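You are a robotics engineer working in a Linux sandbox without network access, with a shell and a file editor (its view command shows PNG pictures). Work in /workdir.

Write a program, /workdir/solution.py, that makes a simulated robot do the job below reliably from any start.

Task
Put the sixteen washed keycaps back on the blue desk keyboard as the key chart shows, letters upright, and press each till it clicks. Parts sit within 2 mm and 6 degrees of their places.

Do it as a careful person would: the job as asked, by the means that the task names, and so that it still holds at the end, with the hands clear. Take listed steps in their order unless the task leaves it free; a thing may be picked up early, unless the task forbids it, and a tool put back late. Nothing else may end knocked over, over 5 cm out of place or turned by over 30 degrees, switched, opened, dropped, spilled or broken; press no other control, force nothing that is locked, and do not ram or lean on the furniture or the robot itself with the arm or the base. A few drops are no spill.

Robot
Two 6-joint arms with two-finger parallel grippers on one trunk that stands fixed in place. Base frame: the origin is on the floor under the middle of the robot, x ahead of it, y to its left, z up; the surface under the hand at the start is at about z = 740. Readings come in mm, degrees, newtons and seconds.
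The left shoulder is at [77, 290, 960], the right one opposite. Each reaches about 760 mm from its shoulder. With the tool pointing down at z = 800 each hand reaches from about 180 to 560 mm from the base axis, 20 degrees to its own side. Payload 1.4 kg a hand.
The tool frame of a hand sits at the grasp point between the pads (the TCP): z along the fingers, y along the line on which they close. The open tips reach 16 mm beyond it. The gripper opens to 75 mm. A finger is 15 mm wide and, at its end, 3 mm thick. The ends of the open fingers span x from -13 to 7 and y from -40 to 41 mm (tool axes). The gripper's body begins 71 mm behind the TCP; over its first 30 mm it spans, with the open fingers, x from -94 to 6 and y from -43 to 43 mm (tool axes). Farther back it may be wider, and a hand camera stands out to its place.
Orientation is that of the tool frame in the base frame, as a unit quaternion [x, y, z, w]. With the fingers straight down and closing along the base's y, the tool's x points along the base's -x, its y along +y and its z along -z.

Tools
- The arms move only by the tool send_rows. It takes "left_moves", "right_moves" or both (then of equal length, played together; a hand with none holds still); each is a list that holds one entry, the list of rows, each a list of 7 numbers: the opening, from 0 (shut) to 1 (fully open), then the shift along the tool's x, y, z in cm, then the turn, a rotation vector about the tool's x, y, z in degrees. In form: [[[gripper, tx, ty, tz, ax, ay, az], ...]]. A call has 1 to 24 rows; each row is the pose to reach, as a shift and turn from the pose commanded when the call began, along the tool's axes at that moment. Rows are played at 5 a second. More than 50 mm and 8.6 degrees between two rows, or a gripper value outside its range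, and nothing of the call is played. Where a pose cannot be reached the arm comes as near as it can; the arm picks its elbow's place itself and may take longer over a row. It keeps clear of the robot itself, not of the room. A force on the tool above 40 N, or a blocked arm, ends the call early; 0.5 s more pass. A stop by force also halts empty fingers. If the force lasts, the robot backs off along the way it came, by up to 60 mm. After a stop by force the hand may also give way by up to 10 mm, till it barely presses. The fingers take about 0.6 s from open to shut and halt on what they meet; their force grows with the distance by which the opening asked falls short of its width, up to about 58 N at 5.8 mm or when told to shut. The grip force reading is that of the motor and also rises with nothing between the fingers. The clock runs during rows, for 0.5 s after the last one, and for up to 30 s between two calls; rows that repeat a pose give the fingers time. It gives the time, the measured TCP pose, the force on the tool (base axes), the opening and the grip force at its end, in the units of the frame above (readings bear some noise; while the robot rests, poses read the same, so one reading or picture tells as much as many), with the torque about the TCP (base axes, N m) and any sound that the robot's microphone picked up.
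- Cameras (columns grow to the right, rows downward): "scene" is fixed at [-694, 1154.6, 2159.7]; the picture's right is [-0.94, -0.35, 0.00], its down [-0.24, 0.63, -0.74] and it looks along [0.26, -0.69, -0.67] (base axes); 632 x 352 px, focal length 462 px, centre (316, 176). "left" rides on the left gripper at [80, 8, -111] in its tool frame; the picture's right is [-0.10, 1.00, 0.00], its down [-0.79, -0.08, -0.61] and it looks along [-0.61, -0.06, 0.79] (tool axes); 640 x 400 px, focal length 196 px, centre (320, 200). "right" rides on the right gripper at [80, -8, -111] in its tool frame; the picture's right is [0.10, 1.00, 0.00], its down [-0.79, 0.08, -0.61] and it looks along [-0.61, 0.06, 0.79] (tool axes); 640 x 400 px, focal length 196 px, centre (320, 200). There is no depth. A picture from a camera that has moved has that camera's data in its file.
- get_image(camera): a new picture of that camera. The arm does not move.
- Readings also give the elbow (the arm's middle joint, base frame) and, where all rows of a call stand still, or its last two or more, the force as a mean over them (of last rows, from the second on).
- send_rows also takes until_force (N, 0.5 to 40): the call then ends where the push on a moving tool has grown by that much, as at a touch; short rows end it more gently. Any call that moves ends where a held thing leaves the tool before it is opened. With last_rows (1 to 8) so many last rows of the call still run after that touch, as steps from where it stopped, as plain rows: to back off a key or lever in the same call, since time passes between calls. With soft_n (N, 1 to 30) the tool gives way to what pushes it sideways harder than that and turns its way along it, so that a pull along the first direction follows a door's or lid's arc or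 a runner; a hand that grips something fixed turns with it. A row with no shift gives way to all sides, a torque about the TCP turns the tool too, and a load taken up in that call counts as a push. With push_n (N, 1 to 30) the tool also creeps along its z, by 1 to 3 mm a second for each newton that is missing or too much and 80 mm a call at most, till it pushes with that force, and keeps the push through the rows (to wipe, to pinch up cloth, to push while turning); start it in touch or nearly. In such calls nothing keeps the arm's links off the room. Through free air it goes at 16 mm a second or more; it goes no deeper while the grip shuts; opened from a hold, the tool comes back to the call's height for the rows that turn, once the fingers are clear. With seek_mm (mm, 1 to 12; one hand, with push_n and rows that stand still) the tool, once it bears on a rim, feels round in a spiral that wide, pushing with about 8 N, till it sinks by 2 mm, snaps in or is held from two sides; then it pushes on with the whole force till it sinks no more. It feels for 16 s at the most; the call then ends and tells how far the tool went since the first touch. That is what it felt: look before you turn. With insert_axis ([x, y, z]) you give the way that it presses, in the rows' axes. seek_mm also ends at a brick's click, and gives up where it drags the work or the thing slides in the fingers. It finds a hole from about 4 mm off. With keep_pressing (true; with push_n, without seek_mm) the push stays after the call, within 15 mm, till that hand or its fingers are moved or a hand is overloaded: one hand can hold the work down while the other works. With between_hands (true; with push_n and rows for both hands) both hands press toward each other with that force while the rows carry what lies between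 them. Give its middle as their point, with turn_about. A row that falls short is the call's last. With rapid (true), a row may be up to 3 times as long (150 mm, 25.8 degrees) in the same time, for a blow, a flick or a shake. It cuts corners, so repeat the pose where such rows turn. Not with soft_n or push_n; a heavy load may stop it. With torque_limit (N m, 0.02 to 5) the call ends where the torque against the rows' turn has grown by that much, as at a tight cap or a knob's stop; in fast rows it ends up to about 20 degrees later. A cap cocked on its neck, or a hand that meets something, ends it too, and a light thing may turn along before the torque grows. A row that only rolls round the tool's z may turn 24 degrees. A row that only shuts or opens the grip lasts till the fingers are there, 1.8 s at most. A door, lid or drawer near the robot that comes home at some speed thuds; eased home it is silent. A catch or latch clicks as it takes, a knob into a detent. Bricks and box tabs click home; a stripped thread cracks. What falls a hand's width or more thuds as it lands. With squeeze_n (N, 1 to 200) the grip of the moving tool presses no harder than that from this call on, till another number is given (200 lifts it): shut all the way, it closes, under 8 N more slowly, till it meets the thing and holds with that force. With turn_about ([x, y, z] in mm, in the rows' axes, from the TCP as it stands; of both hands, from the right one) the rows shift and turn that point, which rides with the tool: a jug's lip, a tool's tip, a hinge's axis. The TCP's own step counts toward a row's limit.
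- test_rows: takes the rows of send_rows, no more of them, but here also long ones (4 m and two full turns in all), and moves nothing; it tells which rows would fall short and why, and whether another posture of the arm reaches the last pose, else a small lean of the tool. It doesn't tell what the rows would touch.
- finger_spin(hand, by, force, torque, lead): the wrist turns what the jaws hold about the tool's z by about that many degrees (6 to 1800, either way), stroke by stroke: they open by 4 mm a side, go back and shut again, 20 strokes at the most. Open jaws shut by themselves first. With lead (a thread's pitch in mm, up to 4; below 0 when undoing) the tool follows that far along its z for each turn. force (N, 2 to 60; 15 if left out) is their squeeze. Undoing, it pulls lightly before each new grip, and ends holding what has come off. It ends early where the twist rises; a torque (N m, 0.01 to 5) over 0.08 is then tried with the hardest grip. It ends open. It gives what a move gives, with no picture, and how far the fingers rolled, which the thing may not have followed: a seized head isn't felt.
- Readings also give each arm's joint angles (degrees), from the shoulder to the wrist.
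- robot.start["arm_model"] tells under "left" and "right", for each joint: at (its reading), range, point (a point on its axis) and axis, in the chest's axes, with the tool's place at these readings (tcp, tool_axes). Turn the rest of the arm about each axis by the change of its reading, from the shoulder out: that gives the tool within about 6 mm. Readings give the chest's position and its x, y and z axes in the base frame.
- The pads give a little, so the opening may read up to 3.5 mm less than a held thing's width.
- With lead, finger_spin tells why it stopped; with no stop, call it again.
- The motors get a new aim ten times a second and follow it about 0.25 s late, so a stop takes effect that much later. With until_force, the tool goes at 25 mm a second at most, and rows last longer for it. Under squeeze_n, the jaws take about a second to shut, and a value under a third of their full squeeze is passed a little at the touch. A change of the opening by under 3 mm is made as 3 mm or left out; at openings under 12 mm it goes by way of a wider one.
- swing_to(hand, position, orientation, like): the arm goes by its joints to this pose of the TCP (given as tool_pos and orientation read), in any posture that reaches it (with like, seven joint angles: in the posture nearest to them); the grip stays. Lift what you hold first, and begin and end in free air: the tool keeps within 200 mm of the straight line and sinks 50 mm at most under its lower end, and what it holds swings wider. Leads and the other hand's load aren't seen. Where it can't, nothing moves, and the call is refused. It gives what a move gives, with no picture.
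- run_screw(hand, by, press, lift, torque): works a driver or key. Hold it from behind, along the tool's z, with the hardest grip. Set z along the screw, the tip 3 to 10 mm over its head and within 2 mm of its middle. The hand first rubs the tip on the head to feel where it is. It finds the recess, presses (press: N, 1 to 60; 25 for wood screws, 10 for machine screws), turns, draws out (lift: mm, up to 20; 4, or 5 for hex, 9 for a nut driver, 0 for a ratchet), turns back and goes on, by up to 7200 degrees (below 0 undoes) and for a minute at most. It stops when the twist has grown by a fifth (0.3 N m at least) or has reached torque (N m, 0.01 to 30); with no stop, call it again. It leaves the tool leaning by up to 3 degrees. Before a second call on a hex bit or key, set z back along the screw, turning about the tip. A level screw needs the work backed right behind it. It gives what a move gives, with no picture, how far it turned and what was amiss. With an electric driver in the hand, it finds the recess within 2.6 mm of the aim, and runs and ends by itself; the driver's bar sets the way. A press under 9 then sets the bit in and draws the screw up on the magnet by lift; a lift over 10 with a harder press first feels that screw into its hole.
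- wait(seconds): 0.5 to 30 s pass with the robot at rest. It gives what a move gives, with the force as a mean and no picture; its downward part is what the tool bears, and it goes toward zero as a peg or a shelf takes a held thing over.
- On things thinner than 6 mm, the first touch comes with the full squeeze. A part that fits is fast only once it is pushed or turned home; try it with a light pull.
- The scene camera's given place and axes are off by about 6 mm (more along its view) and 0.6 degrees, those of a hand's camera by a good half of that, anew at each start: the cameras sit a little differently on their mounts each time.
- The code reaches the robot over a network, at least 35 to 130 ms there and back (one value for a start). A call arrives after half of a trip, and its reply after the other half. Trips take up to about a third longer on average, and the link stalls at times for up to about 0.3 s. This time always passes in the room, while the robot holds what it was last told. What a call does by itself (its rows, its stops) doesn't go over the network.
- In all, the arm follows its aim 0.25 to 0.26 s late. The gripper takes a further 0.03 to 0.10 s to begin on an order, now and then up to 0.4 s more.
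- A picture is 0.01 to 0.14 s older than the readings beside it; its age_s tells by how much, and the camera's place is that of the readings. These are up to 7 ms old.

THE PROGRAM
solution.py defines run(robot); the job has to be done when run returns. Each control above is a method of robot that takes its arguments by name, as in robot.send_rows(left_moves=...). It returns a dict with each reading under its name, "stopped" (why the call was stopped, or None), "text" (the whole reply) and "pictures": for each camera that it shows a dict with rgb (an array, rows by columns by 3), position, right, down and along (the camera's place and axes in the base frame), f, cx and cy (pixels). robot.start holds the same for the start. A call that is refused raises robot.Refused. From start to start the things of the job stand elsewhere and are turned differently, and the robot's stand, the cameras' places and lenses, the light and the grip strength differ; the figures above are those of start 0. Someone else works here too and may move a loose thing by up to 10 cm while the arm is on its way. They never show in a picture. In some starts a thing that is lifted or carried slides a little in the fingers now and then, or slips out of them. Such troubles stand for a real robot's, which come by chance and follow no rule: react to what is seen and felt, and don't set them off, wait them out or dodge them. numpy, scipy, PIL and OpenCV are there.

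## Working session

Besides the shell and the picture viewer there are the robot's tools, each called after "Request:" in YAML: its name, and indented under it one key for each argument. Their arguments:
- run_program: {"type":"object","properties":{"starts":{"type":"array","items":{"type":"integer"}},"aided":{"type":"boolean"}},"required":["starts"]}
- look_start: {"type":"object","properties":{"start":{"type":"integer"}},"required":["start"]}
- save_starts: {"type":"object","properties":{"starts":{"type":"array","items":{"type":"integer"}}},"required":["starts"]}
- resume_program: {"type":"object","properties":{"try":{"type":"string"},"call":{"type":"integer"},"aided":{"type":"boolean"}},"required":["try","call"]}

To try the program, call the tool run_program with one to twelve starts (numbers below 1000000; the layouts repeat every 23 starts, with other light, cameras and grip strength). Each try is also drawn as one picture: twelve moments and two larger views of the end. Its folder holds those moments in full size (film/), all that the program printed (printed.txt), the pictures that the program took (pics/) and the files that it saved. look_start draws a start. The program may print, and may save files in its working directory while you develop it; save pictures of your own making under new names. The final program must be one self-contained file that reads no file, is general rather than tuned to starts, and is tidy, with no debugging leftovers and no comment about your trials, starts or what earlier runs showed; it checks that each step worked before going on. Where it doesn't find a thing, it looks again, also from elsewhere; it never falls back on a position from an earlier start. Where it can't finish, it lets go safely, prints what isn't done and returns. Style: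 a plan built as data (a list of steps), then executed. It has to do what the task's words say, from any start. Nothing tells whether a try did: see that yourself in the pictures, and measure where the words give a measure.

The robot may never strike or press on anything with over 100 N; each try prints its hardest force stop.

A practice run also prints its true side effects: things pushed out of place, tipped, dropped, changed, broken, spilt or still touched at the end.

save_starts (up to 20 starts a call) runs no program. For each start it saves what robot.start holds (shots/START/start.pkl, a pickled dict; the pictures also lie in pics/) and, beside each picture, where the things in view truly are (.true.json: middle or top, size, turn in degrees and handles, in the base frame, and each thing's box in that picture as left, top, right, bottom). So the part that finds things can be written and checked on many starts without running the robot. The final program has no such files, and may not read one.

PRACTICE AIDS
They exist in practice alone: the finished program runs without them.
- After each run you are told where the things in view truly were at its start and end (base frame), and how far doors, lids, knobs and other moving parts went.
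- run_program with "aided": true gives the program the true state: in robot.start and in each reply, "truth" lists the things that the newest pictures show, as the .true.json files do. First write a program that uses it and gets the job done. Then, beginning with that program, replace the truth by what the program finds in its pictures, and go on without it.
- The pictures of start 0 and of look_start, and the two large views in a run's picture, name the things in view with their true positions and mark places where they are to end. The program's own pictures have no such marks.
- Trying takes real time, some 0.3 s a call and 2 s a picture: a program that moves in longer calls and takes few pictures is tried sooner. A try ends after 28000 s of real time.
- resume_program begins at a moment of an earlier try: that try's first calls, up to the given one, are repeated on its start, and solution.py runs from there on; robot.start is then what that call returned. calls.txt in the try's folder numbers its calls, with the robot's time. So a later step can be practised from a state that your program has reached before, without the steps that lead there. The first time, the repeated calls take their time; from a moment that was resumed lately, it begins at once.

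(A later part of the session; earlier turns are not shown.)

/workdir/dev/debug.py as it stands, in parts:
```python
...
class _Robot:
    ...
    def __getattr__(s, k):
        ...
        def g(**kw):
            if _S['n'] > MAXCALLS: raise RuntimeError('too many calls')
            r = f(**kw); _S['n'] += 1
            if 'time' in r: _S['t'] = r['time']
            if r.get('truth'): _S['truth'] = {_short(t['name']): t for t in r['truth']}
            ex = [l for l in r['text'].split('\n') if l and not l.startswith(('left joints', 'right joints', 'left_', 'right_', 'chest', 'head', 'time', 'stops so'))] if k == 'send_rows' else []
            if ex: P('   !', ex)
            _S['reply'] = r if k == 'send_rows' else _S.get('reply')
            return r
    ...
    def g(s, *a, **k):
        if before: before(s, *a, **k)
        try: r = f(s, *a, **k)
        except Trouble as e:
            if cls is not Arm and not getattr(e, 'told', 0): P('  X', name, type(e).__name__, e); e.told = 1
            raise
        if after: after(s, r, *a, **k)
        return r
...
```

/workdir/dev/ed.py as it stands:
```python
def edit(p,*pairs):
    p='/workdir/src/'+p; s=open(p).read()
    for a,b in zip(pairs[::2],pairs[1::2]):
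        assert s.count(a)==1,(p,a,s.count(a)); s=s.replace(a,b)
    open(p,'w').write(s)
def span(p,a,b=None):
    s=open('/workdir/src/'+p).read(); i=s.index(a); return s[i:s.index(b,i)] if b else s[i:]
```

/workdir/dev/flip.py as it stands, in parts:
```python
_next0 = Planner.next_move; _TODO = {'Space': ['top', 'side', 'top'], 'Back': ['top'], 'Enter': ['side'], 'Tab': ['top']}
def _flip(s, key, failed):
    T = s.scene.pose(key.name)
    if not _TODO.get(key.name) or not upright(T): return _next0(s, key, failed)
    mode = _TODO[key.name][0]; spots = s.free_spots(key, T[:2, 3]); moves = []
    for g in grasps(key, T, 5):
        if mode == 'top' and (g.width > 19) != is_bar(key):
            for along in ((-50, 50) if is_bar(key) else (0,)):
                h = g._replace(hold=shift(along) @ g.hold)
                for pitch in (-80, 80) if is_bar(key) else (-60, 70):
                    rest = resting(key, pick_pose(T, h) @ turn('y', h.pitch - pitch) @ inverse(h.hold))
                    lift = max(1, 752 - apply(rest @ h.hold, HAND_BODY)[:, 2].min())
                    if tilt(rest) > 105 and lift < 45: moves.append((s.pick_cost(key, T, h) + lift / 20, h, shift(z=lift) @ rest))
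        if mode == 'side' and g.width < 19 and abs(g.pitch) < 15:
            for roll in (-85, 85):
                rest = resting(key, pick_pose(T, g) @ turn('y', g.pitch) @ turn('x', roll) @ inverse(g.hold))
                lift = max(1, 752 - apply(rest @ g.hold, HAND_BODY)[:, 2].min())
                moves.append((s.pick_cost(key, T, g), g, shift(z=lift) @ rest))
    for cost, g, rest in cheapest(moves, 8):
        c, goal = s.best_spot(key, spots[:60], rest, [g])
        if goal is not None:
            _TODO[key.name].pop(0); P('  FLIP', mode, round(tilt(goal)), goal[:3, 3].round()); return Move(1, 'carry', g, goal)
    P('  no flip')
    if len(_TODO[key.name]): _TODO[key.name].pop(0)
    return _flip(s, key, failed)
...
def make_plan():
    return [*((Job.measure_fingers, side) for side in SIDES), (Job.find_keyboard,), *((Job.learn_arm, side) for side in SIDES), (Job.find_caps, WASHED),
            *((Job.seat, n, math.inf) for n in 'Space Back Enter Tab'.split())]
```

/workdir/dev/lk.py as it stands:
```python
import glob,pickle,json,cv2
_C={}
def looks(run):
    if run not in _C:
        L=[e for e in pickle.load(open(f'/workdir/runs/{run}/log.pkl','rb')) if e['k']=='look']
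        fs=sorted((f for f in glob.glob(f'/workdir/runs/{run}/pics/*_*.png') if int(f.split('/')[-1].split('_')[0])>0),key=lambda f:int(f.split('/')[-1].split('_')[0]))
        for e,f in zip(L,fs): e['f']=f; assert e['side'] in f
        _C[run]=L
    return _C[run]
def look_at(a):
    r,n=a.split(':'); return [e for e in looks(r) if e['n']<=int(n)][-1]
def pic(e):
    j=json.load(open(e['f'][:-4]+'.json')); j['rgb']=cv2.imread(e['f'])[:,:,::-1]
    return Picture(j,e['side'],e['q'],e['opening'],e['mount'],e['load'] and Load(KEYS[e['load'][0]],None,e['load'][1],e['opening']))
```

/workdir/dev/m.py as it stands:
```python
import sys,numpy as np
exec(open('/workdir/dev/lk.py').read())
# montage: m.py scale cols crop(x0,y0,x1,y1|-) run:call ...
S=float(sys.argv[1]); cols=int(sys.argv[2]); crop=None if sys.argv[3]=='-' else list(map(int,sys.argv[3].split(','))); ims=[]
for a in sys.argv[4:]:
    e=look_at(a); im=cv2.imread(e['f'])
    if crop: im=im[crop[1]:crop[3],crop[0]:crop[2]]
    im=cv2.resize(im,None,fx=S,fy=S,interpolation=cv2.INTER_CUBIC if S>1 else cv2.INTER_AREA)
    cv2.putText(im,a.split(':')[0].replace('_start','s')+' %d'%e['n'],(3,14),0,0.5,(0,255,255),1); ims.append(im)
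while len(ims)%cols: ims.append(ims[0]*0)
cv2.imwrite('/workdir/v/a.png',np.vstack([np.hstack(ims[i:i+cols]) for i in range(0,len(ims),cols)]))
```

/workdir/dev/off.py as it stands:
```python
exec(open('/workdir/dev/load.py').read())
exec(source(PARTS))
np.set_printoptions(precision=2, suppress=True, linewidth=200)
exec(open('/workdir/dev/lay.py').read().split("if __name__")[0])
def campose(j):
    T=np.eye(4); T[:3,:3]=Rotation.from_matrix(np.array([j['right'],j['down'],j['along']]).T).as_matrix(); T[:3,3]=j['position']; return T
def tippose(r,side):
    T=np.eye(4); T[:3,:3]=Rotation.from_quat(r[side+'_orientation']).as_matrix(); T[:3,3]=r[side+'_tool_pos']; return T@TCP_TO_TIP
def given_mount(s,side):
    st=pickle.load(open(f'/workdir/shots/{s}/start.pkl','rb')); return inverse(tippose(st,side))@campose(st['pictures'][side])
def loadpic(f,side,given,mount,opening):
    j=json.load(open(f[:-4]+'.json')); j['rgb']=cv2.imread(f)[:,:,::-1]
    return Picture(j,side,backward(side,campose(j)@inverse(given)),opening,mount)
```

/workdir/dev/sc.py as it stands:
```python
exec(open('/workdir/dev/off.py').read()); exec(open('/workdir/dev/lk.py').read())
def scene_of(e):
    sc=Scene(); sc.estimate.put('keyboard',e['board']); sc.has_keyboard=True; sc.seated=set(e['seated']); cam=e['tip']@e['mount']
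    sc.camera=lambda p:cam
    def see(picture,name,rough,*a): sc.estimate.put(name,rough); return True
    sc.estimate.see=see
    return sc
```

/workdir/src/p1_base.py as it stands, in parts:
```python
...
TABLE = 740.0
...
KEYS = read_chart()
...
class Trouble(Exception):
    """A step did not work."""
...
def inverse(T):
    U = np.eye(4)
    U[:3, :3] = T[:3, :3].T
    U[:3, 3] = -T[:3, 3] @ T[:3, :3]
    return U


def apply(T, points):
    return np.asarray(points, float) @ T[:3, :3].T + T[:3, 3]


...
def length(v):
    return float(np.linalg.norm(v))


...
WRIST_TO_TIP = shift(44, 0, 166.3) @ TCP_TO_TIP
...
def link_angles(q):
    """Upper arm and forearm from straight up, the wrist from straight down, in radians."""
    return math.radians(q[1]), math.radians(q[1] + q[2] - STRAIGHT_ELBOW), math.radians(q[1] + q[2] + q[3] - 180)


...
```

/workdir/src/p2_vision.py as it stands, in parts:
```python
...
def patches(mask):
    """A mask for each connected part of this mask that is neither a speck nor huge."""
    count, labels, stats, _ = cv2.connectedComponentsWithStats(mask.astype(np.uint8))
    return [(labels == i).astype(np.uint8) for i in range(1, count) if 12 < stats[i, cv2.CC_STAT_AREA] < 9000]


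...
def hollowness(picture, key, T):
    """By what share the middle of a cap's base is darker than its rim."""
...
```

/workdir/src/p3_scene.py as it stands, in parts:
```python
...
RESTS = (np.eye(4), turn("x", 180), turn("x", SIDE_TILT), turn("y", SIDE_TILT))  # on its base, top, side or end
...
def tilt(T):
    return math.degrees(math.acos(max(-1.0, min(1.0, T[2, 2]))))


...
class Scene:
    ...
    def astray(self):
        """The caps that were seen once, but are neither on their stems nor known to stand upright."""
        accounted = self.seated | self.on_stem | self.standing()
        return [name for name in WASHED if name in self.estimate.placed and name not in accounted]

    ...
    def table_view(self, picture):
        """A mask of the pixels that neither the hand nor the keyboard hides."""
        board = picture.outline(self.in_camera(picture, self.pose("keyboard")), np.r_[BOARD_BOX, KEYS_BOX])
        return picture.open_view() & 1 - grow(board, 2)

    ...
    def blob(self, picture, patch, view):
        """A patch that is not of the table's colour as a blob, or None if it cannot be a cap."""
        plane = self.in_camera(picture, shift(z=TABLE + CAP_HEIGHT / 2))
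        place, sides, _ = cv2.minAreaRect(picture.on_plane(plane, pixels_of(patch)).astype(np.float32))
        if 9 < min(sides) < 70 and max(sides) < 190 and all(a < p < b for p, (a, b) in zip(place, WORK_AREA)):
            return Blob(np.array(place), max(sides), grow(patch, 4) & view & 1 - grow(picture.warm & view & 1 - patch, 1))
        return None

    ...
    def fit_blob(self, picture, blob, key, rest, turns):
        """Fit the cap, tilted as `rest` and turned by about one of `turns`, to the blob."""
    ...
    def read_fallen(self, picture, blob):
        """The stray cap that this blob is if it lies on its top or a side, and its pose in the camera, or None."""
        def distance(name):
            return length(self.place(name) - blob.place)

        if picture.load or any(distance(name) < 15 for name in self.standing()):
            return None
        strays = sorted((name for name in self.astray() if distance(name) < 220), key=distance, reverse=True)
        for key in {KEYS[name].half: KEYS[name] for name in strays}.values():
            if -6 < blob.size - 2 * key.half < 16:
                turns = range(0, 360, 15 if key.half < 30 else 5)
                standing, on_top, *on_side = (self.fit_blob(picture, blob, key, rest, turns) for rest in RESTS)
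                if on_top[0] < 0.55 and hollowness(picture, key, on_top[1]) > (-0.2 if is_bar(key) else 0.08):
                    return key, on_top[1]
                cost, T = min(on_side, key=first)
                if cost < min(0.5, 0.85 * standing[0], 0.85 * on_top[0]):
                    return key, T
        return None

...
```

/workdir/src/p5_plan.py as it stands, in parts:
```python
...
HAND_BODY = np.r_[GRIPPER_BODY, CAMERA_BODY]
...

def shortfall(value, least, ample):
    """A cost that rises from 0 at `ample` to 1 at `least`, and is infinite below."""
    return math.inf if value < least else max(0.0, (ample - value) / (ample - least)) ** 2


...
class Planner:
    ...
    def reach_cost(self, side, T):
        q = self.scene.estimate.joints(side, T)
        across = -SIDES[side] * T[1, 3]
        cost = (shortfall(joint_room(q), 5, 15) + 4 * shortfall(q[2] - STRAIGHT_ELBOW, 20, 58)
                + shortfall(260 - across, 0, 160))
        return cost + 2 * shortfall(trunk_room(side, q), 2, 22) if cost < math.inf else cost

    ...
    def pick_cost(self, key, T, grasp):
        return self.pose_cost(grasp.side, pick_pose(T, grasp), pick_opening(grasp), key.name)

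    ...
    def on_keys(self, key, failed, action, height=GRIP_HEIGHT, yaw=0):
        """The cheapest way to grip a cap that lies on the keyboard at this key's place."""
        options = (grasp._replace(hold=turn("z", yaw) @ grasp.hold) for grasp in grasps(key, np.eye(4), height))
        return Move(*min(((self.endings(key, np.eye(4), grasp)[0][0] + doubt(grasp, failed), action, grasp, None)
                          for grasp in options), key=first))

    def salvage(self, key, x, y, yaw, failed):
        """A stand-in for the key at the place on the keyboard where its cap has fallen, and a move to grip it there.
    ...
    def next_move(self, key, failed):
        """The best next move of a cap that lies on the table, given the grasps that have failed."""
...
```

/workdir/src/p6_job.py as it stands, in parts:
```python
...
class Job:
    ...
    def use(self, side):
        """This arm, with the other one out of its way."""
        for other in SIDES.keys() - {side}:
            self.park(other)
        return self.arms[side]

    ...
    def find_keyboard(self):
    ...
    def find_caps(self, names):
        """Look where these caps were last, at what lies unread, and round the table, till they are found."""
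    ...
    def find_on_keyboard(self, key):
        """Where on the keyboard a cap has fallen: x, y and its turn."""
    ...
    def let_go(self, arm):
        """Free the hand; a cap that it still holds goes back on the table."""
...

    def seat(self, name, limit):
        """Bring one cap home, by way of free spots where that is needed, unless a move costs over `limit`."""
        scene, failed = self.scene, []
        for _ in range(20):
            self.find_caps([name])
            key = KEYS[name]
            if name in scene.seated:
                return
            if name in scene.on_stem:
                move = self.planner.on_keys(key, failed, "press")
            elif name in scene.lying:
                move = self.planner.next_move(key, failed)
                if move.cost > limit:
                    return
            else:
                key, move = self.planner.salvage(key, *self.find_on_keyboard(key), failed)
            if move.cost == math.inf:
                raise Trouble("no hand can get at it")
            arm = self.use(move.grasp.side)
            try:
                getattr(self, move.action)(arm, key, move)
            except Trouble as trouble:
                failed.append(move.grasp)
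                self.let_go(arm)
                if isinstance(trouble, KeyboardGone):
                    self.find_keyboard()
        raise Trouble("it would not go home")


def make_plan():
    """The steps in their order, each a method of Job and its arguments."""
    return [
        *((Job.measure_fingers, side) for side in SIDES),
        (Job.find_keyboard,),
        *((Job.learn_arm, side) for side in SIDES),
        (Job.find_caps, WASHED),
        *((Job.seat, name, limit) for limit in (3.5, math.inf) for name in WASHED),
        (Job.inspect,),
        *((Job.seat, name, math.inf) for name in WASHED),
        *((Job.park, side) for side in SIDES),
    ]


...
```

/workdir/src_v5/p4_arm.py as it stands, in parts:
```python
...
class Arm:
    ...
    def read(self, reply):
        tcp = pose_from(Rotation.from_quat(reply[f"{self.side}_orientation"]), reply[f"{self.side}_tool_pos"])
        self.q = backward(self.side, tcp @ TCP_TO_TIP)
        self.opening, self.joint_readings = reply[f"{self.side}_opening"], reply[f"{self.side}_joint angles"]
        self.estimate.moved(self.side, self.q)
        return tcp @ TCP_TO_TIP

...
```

View /workdir/v/a.png

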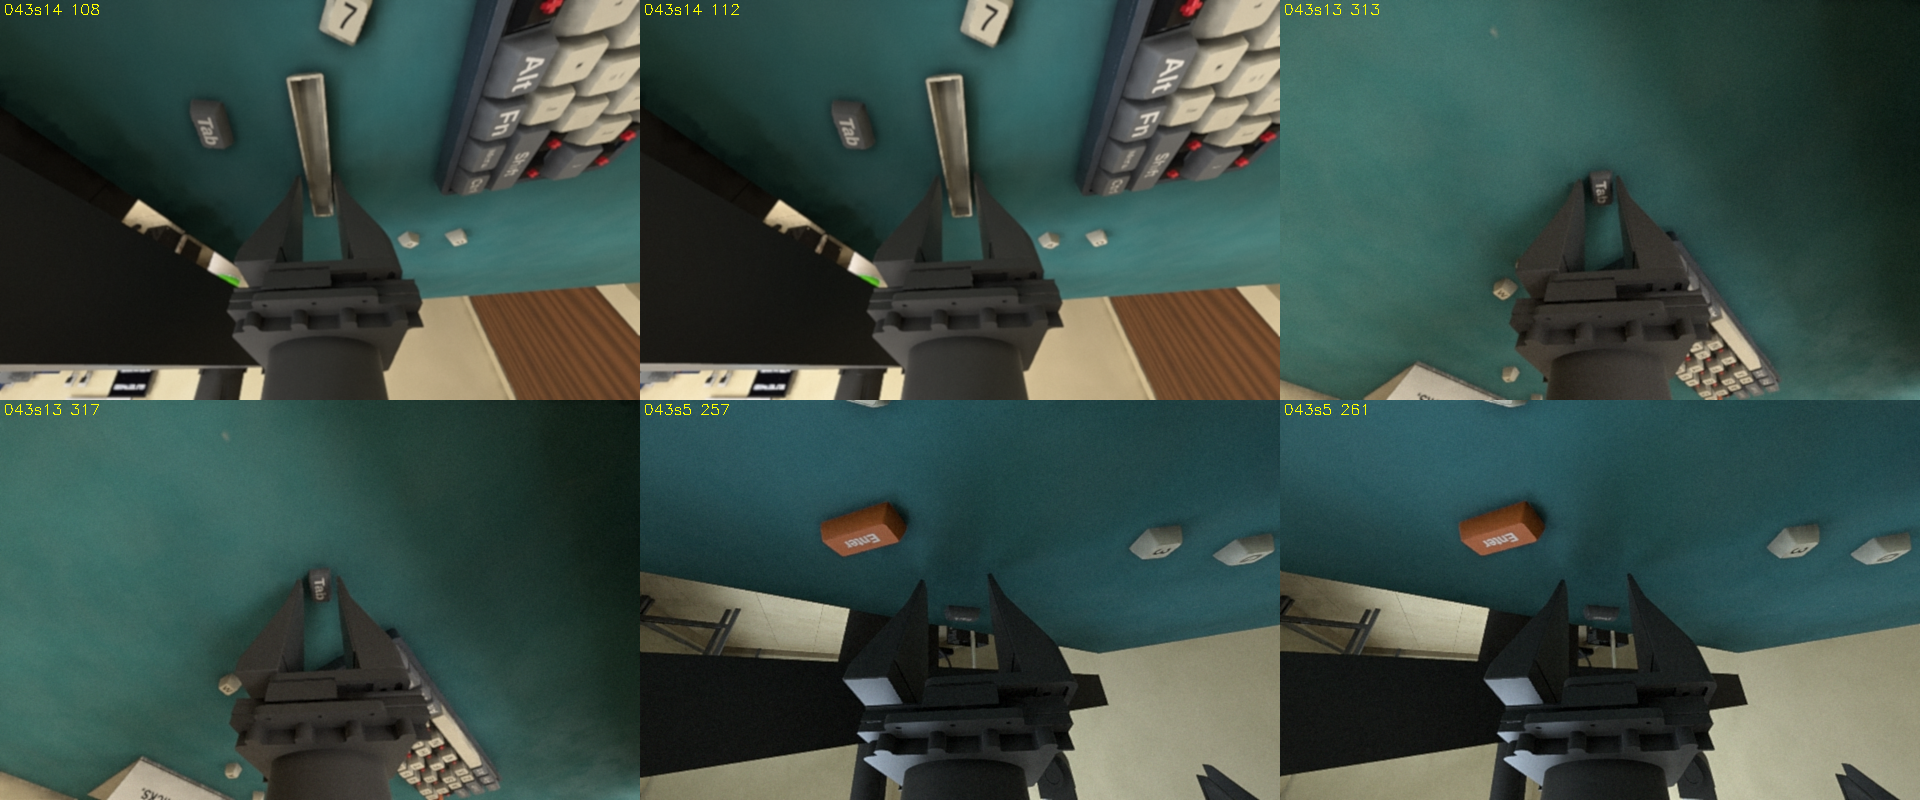

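```bash
cd /workdir; grep -n -A4 "pick Enter left p47" runs/043_start5/out.txt | cut -c1-150; python3 - <<'E'
exec(open('/workdir/dev/sc.py').read())
L=pickle.load(open('/workdir/runs/043_start5/log.pkl','rb'))
for e in L:
    if e['k']=='see' and e['name']=='Enter' and 335<e['n']<345: print(e['n'],e['pose'].round(2).tolist(),round(tilt(e['pose'])))
key=KEYS['Enter']
for n in (340,343):
    e=look_at('043_start5:%d'%n); sc=scene_of(e); p=pic(e); view=sc.table_view(p)
    b=min((b for b in (sc.blob(p,pa,view) for pa in patches(p.warm&view)) if b is not None),key=lambda b:length(b.place-(290,275)))
    f=[sc.fit_blob(p,b,key,r,range(0,360,15)) for r in RESTS]
    print(n,b.size,' '.join('%.2f'%x[0] for x in f),'h%5.2f'%hollowness(p,key,f[1][1]))
E
python3 dev/m.py 2 2 160,60,480,260 043_start5:340 043_start5:343
```

```text
359:[340 757s]   pick Enter left p47 s0 w41 [288. 275. 751.] 32 tilt 180
360-[341 761s]    ! ['hardest press of base, trunk or arm so far: 36 N']
361-[342 765s]    ! ['hardest press of base, trunk or arm so far: 36 N']
362-[343 765s]     see Enter 4 True tip change [ -2.46  66.   176.91] 96.24 deg
363-[343 765s]   X hover_over Trouble it has been moved
340 [[0.85, 0.52, 0.0, 288.08], [0.52, -0.85, -0.0, 274.87], [-0.0, 0.0, -1.0, 751.0], [0.0, 0.0, 0.0, 1.0]] 180
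343 [[-0.06, 0.2, 0.98, 143.67], [1.0, 0.01, 0.06, 266.23], [0.0, 0.98, -0.2, 748.81], [0.0, 0.0, 0.0, 1.0]] 102
340 46.15704345703125 0.35 0.15 0.80 1.36 h 0.30
343 86.52596282958984 1.48 1.52 1.67 1.74 h-4.05
```

View /workdir/v/a.png

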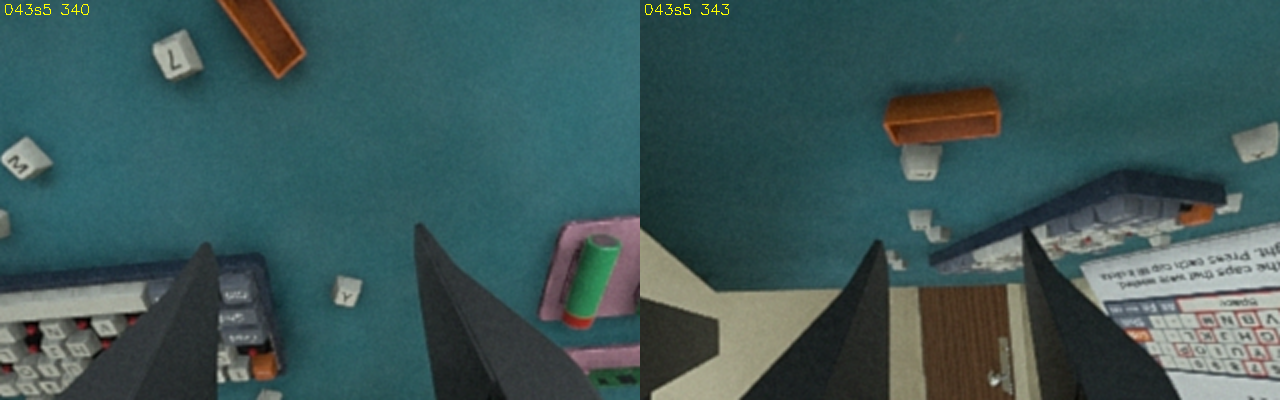

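```bash
cd /workdir; cat > /tmp/e.py <<'E'
exec(open('/workdir/dev/ed.py').read())
edit('p3_scene.py',
"strays = sorted((name for name in self.astray() if distance(name) < 220), key=distance, reverse=True)",
"strays = [name for name in self.astray() if distance(name) < (30 if name in self.lying else 220)]",
"for key in {KEYS[name].half: KEYS[name] for name in strays}.values():","for key in {KEYS[name].half: KEYS[name] for name in sorted(strays, key=distance, reverse=True)}.values():")
edit('p5_plan.py',
'''                + shortfall(260 - across, 0, 160))
''','''                + shortfall(260 - across, 0, 160) + shortfall(wrist_room(T, q), 25, 50))
''',
'''def shortfall(value''','''def wrist_room(T, q):
    """How high the wrist is over the table; where it bends back, its motor hangs lower."""
    return (T @ inverse(WRIST_TO_TIP))[2, 3] - TABLE - 30 - 75 * max(0.0, math.sin(link_angles(q)[2]))


def shortfall(value''')
edit('p6_job.py',
'''            if move.cost == math.inf:
                raise Trouble("no hand can get at it")
''','''            if move.cost == math.inf:
                if len(failed) > 12 or name not in scene.lying: raise Trouble("no hand can get at it")
''')
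edit('p6_job.py',
span('p6_job.py','    def seat(self','def make_plan'),
'''    def seat(self, name, limit):
        """Bring one cap home, by way of free spots where that is needed, unless a move costs over `limit`."""
        scene, failed = self.scene, []
        for _ in range(20):
            self.find_caps([name])
            key = KEYS[name]
            if name in scene.seated:
                return
            if name in scene.on_stem:
                move = self.planner.on_keys(key, failed, "press")
            elif name in scene.lying:
                move = self.planner.next_move(key, failed)
            else:
                key, move = self.planner.salvage(key, *self.find_on_keyboard(key), failed)
            if move.cost > limit:
                return
            if move.cost == math.inf:  # no hand can get at it, unless it was seen wrongly or has been moved since
                scene.lying.discard(name)
                continue
            arm = self.use(move.grasp.side)
            try:
                getattr(self, move.action)(arm, key, move)
            except Trouble as trouble:
                failed.append(move.grasp)
                self.let_go(arm)
                if isinstance(trouble, KeyboardGone):
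                    self.find_keyboard()
        raise Trouble("it would not go home")


''')
E
python3 /tmp/e.py; sed -i "s/if l and not l.startswith((/if l and not l.startswith(('hardest', /" dev/debug.py; python3 dev/t7.py | head -2; python3 dev/t6.py > /tmp/t6_n3.txt 2>&1; grep -o "[A-Za-z0-9]*:[^|]*\(FAIL\|DRAG\|Error\)[^|]*" /tmp/t6_n3.txt; diff <(sed 's/ [0-9]*s / /' /tmp/t6_n2.txt) <(sed 's/ [0-9]*s / /' /tmp/t6_n3.txt) | wc -l
```

```text
Space top r47/w18:9>67 r20/w18:2>stem (0s) | r47/w18:9>67 r12/w18:1>stem (0s) | l47/w18:9>67 l-12/w18:4>0 r-12/w18:1>stem (1s) | l12/w18:11>180 l47/w18:9>67 l12/w18:1>stem (1s) | r12/w18:11>180 r47/w18:9>67 r-12/w18:0>stem (1s) | l12/w18:11>180 l47/w18:9>67 l-12/w18:1>stem (1s)
Space side l12/w13:7>38 l12/w18:0>stem (0s) | l12/w13:7>38 l20/w18:2>stem (0s) | l12/w13:7>38 l12/w18:4>0 r-12/w18:1>stem (1s) | l12/w13:7>38 l12/w18:1>stem (0s) | r12/w13:7>38 r-12/w18:0>stem (0s) | r12/w13:7>38 r12/w18:3>0 l-12/w18:0>stem (1s)
7:DRAG[-54.  45.]r45 l47 r20
Space:DRAG[-66. -24.]l30 l12 
0
```

```bash
cd /workdir; cat > /tmp/e.py <<'E'
exec(open('/workdir/dev/ed.py').read())
edit('p6_job.py',
'''                move = self.planner.next_move(key, failed)
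''','''                move = self.planner.next_move(key, failed)
                if move.cost > limit:
                    return
''','''            if move.cost > limit:
                return
            if move.cost == math.inf:  #''','''            if move.cost == math.inf:  #''')
s=open('/workdir/dev/flip.py').read()
s=s.replace("{'Space': ['top', 'side', 'top'], 'Back': ['top'], 'Enter': ['side'], 'Tab': ['top']}","{'Space': ['side', 'side', 'side']}").replace("for roll in (-85, 85):","for roll in ((-64, 64), (-68, 68), (-72, 72))[len(_TODO[key.name]) % 3]:").replace("lift = max(1, 752 - apply(rest @ g.hold, HAND_BODY)[:, 2].min())\n                moves","lift = max(5, 749.5 - apply(rest @ g.hold, HAND_BODY)[:, 2].min())\n                moves").replace("(s.pick_cost(key, T, g), g,","(s.pick_cost(key, T, g) + lift / 5, g,").replace("'Space Back Enter Tab'","'Space'")
open('/workdir/dev/flip2.py','w').write(s)
E
python3 /tmp/e.py; python3 dev/build.py dev/flip2.py
```

```text
2046 lines
```

Request:
run_program:
  starts: [14,5]
  aided: true

```text
start 14: the program ran to its end; ended at 442 s after 210 calls; force stops 0; side effects: none; picture: runs/044_start14/film.png
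truly, at the start (base frame, mm): blue desk keyboard middle [423.0, 103.0, 753.0], turned -88.0 degrees; three keycap middle [632.0, -157.0, 745.0], turned 72.0 degrees; seven keycap middle [306.0, 37.0, 745.0], turned -34.0 degrees; back keycap middle [549.0, -71.0, 745.0], turned 87.0 degrees; tab keycap middle [218.0, 6.0, 745.0], turned -109.0 degrees; letter w keycap middle [593.0, 163.0, 745.0], turned -49.0 degrees; letter r keycap middle [480.0, 381.0, 745.0], turned 4.0 degrees; letter y keycap middle [523.0, 333.0, 745.0], turned 34.0 degrees; letter p keycap middle [353.0, -180.0, 745.0], turned 52.0 degrees; letter d keycap middle [572.0, 204.0, 745.0], turned 163.0 degrees; letter g keycap middle [409.0, -189.0, 745.0], turned -151.0 degrees; letter k keycap middle [556.0, -1.0, 745.0], turned -169.0 degrees; enter keycap middle [246.0, 370.0, 745.0], turned -112.0 degrees; letter c keycap middle [427.0, 293.0, 745.0], turned 113.0 degrees; letter b keycap middle [304.0, 149.0, 745.0], turned 65.0 degrees; letter m keycap middle [303.0, 353.0, 745.0], turned 105.0 degrees
truly, at the end (base frame, mm): blue desk keyboard middle [423.0, 103.0, 753.0], turned -88.0 degrees; three keycap middle [632.0, -157.0, 745.0], turned 72.0 degrees; seven keycap middle [306.0, 37.0, 745.0], turned -34.0 degrees; back keycap middle [549.0, -71.0, 745.0], turned 87.0 degrees; letter w keycap middle [593.0, 163.0, 745.0], turned -49.0 degrees; letter y keycap middle [523.0, 333.0, 745.0], turned 34.0 degrees; letter d keycap middle [572.0, 204.0, 745.0], turned 163.0 degrees; enter keycap middle [246.0, 370.0, 745.0], turned -112.0 degrees; letter b keycap middle [304.0, 149.0, 745.0], turned 65.0 degrees; space bar middle [385.0, 114.0, 761.0], turned -89.0 degrees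; green lithium cell middle [408.0, 460.0, 754.0], turned 0.0 degrees; green lithium cell middle [408.0, 510.0, 754.0], turned 180.0 degrees; pink cell rest middle [408.0, 510.0, 744.0], turned -90.0 degrees; green lithium cell middle [408.0, 560.0, 754.0], turned 180.0 degrees; green guard board middle [506.0, 515.0, 754.0], turned -90.0 degrees; pink board rack middle [506.0, 515.0, 745.0], turned -90.0 degrees
not done: ['Tab', 'Back', 'Enter', 'W', 'R', 'Y', 'P', 'D', 'G', 'K', 'C', 'B', 'M', '3', '7']

start 5: the program ran to its end; ended at 711 s after 304 calls; force stops 0; side effects: none; picture: runs/044_start5/film.png
truly, at the start (base frame, mm): blue desk keyboard middle [472.0, 100.0, 753.0], turned -90.0 degrees; three keycap middle [367.0, -40.0, 745.0], turned -137.0 degrees; seven keycap middle [302.0, 229.0, 745.0], turned -77.0 degrees; back keycap middle [273.0, 45.0, 745.0], turned 131.0 degrees; tab keycap middle [622.0, 37.0, 745.0], turned -158.0 degrees; letter w keycap middle [549.0, 18.0, 745.0], turned -95.0 degrees; letter r keycap middle [572.0, 223.0, 745.0], turned -122.0 degrees; letter y keycap middle [456.0, 301.0, 745.0], turned 69.0 degrees; letter p keycap middle [566.0, -43.0, 745.0], turned -10.0 degrees; letter d keycap middle [377.0, 81.0, 745.0], turned -116.0 degrees; letter g keycap middle [399.0, -102.0, 745.0], turned -130.0 degrees; enter keycap middle [279.0, 110.0, 745.0], turned 142.0 degrees; letter c keycap middle [672.0, 88.0, 745.0], turned 100.0 degrees; letter b keycap middle [469.0, -105.0, 745.0], turned -131.0 degrees; letter m keycap middle [342.0, 126.0, 745.0], turned 22.0 degrees; space bar middle [580.0, 349.0, 745.0], turned 149.0 degrees
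truly, at the end (base frame, mm): blue desk keyboard middle [472.0, 100.0, 753.0], turned -90.0 degrees; three keycap middle [367.0, -40.0, 745.0], turned -137.0 degrees; seven keycap middle [302.0, 229.0, 745.0], turned -77.0 degrees; back keycap middle [273.0, 45.0, 745.0], turned 131.0 degrees; tab keycap middle [622.0, 37.0, 745.0], turned -158.0 degrees; letter w keycap middle [549.0, 18.0, 745.0], turned -95.0 degrees; letter r keycap middle [572.0, 223.0, 745.0], turned -122.0 degrees; letter y keycap middle [456.0, 301.0, 745.0], turned 69.0 degrees; letter p keycap middle [566.0, -43.0, 745.0], turned -10.0 degrees; letter d keycap middle [377.0, 81.0, 745.0], turned -116.0 degrees; letter g keycap middle [399.0, -102.0, 745.0], turned -130.0 degrees; letter k keycap middle [694.0, -147.0, 745.0], turned -94.0 degrees; enter keycap middle [279.0, 110.0, 745.0], turned 142.0 degrees; letter c keycap middle [672.0, 88.0, 745.0], turned 100.0 degrees; letter b keycap middle [469.0, -105.0, 745.0], turned -131.0 degrees; letter m keycap middle [342.0, 126.0, 745.0], turned 22.0 degrees
not done: ['Tab', 'Back', 'Enter', 'W', 'R', 'Y', 'P', 'D', 'G', 'K', 'C', 'B', 'M', '3', '7']
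```

```bash
cd /workdir; cat > dev/br.sh <<'E'
grep -E "== seat|FLIP|no flip|  move|  pick|  X |OK |!|lost|litter|Error" runs/$1/out.txt | grep -v "snap" | sed 's/^\[\([0-9]*\) [0-9]*s\] */\1 /' | cut -c1-${2:-110} | tr '\n' ';' | cut -c1-3000; echo
E
for s in 14 5; do bash dev/br.sh 044_start$s; done
```

```text
113 == seat Space inf;113 FLIP side 65 [ 513. -184.  758.];113 pick Space left p12 s0 w18 [328. 239. 740.] 83 tilt 0;133 lost Space [286.  81.  -8.];141 FLIP side 72 [ 454. -296.  767.];141 pick Space right p12 s0 w18 [ 512. -187.  740.] 33 tilt 0;155 lost Space [397.  21.   1.];161 FLIP side 69 [ 393. -364.  760.];161 pick Space right p12 s0 w18 [ 456. -294.  740.] 136 tilt 0;176 lost Space [464. -41.  -6.];182 move 2.7 insert right p20 s0 w18 stem;182 pick Space right p20 s0 w18 [ 397. -368.  740.] 36 tilt 0;206 OK Space;

77 == seat Space inf;77 FLIP side 65 [361. 335. 758.];78 pick Space left p12 s0 w18 [573. 355. 740.] 149 tilt 0;99 lost Space [-232. -104.   -8.];105 move 8.2 drag left p0 s0 w0 ([367.0, 337.0, 751.0], 180);112 lost Space [-234.  -98.  -15.];122 move 12.3 carry left p12 s0 w18 ([540.0, 360.0, 751.0], 180);122 pick Space left p12 s0 w18 [363. 340. 751.] -19 tilt 180;125 X hover_over Trouble it has been moved;125 FLIP side 72 [544. 357. 767.];125 pick Space left p12 s0 w18 [368. 336. 740.] 161 tilt 0;158 X pick Trouble no good grip on it;159 FLIP side 69 [ 362. -185.  760.];159 pick Space left p12 s0 w18 [363. 338. 740.] 161 tilt 0;162 X hover_over Trouble it has been moved;162 move 8.2 drag left p0 s0 w0 ([373.0, 366.0, 751.0], 180);169 lost Space [-261.  -89.  -15.];179 move 10.8 carry left p47 s0 w18 ([538.0, 355.0, 795.0], 67);179 pick Space left p47 s0 w18 [373. 372. 751.] 161 tilt 180;182 X hover_over Trouble it is not where it was;185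 move 12.8 carry left p47 s0 w18 ([538.0, 355.0, 795.0], 67);185 pick Space left p47 s0 w18 [373. 372. 751.] -19 tilt 180;188 X hover_over Trouble it is not where it was;191 move 8.2 drag left p0 s0 w0 ([307.0, 395.0, 751.0], 180);199 lost Space [-292. -155.  -15.];208 move 13.1 carry left p-12 s0 w18 ([270.0, -60.0, 751.0], 180);208 pick Space left p-12 s0 w18 [312. 389. 751.] 165 tilt 180;228 lost Space [ 162. -200.  -15.];236 move 9.5 carry right p47 s0 w18 ([329.0, -185.0, 795.0], 67);236 pick Space right p47 s0 w18 [270. -60. 751.] -105 tilt 180;254 lost Space [ 288. -143.   29.];259 move 4.2 carry right p-12 s0 w18 ([270.0, -90.0, 740.0], 0);259 pick Space right p-12 s0 w18 [ 318. -224.  740.] 73 tilt 0;278 move 0.5 insert left p-12 s0 w18 stem;279 pick Space left p-12 s0 w18 [270. -90. 740.] 43 tilt 0;300 OK Space;
```

```bash
cd /workdir; ls runs | tail -3; grep -n "wrist_room\|def trunk_room\|STEEP_PITCHES =" src/p5_plan.py; cp -r src src_v6; python3 dev/build.py; cat dev/sum.py
```

```text
043_start5
044_start14
044_start5
12:STEEP_PITCHES = (66, -66, 73, -73, 80, -80)
42:def trunk_room(side, q):
48:def wrist_room(T, q):
164:                + shortfall(260 - across, 0, 160) + shortfall(wrist_room(T, q), 25, 50))
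2016 lines
import sys,re,collections
for d in sys.argv[1:]:
    L=open(f'/workdir/runs/{d}/out.txt').read().split('\n'); print('=====',d, L[-2][-80:])
    line=''; views=0; easy=0
    for l in L:
        m=re.match(r'\[(\d+) (\d+)s\] *(.*)',l)
        if not m:
            if l: print(l[:200])
            continue
        n,t=m[1],m[3]
        if t.startswith('view'): views+=1; continue
        if t.startswith(('== seat','pick','X','OK')) and views: line+=' v%d'%views; views=0
        if t.startswith('== seat'):
            if re.fullmatch(r'\w+@\d+: [lr]-?\d+(>put [lr]-?\d+)?>ins OK',line): easy+=1
            elif ' ' in line.strip(): print(line)
            line='%s@%s:'%(t.split()[2],n)
        elif t.startswith('pick'): w=t.split(); line+=' '+w[2][0]+w[3][1:]+(w[4] if w[4]!='s0' else '')+('' if w[-1]=='0' else 't'+w[-1])
        elif t.startswith('set down'): line+='>put'
        elif t.startswith('insert'): line+='>ins'
        elif t.startswith(('press','drag','sight','reach','litter','DROP')): line+='>'+t.split()[0]
        elif t.startswith('OK'): line+=' OK'
        elif t.startswith('X'):
            w=t.split(); s=' '.join(w[3:])
            for a,b in (('slipped','SLIP'),('has been moved','mv'),('it is not where','gone'),('does not click','NOCLICK'),('come to rest','NOREST'),('legend','LEGEND'),('slid in','SLID'),('keyboard is not','KBD'),('no good grip','GRIP'),('got away','AWAY'),('not to be seen','UNSEEN'),('no longer free','TAKEN'),('no longer room','ROOM'),('no longer reach','REACH'),('would not go','GIVEUP'),('force','FORCE')):
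                if a in s: s=b
            line+='(%s@%s)'%(s[:40],n) if s not in('mv','gone') else '(%s)'%s
    print(line,'| plain',easy)
```

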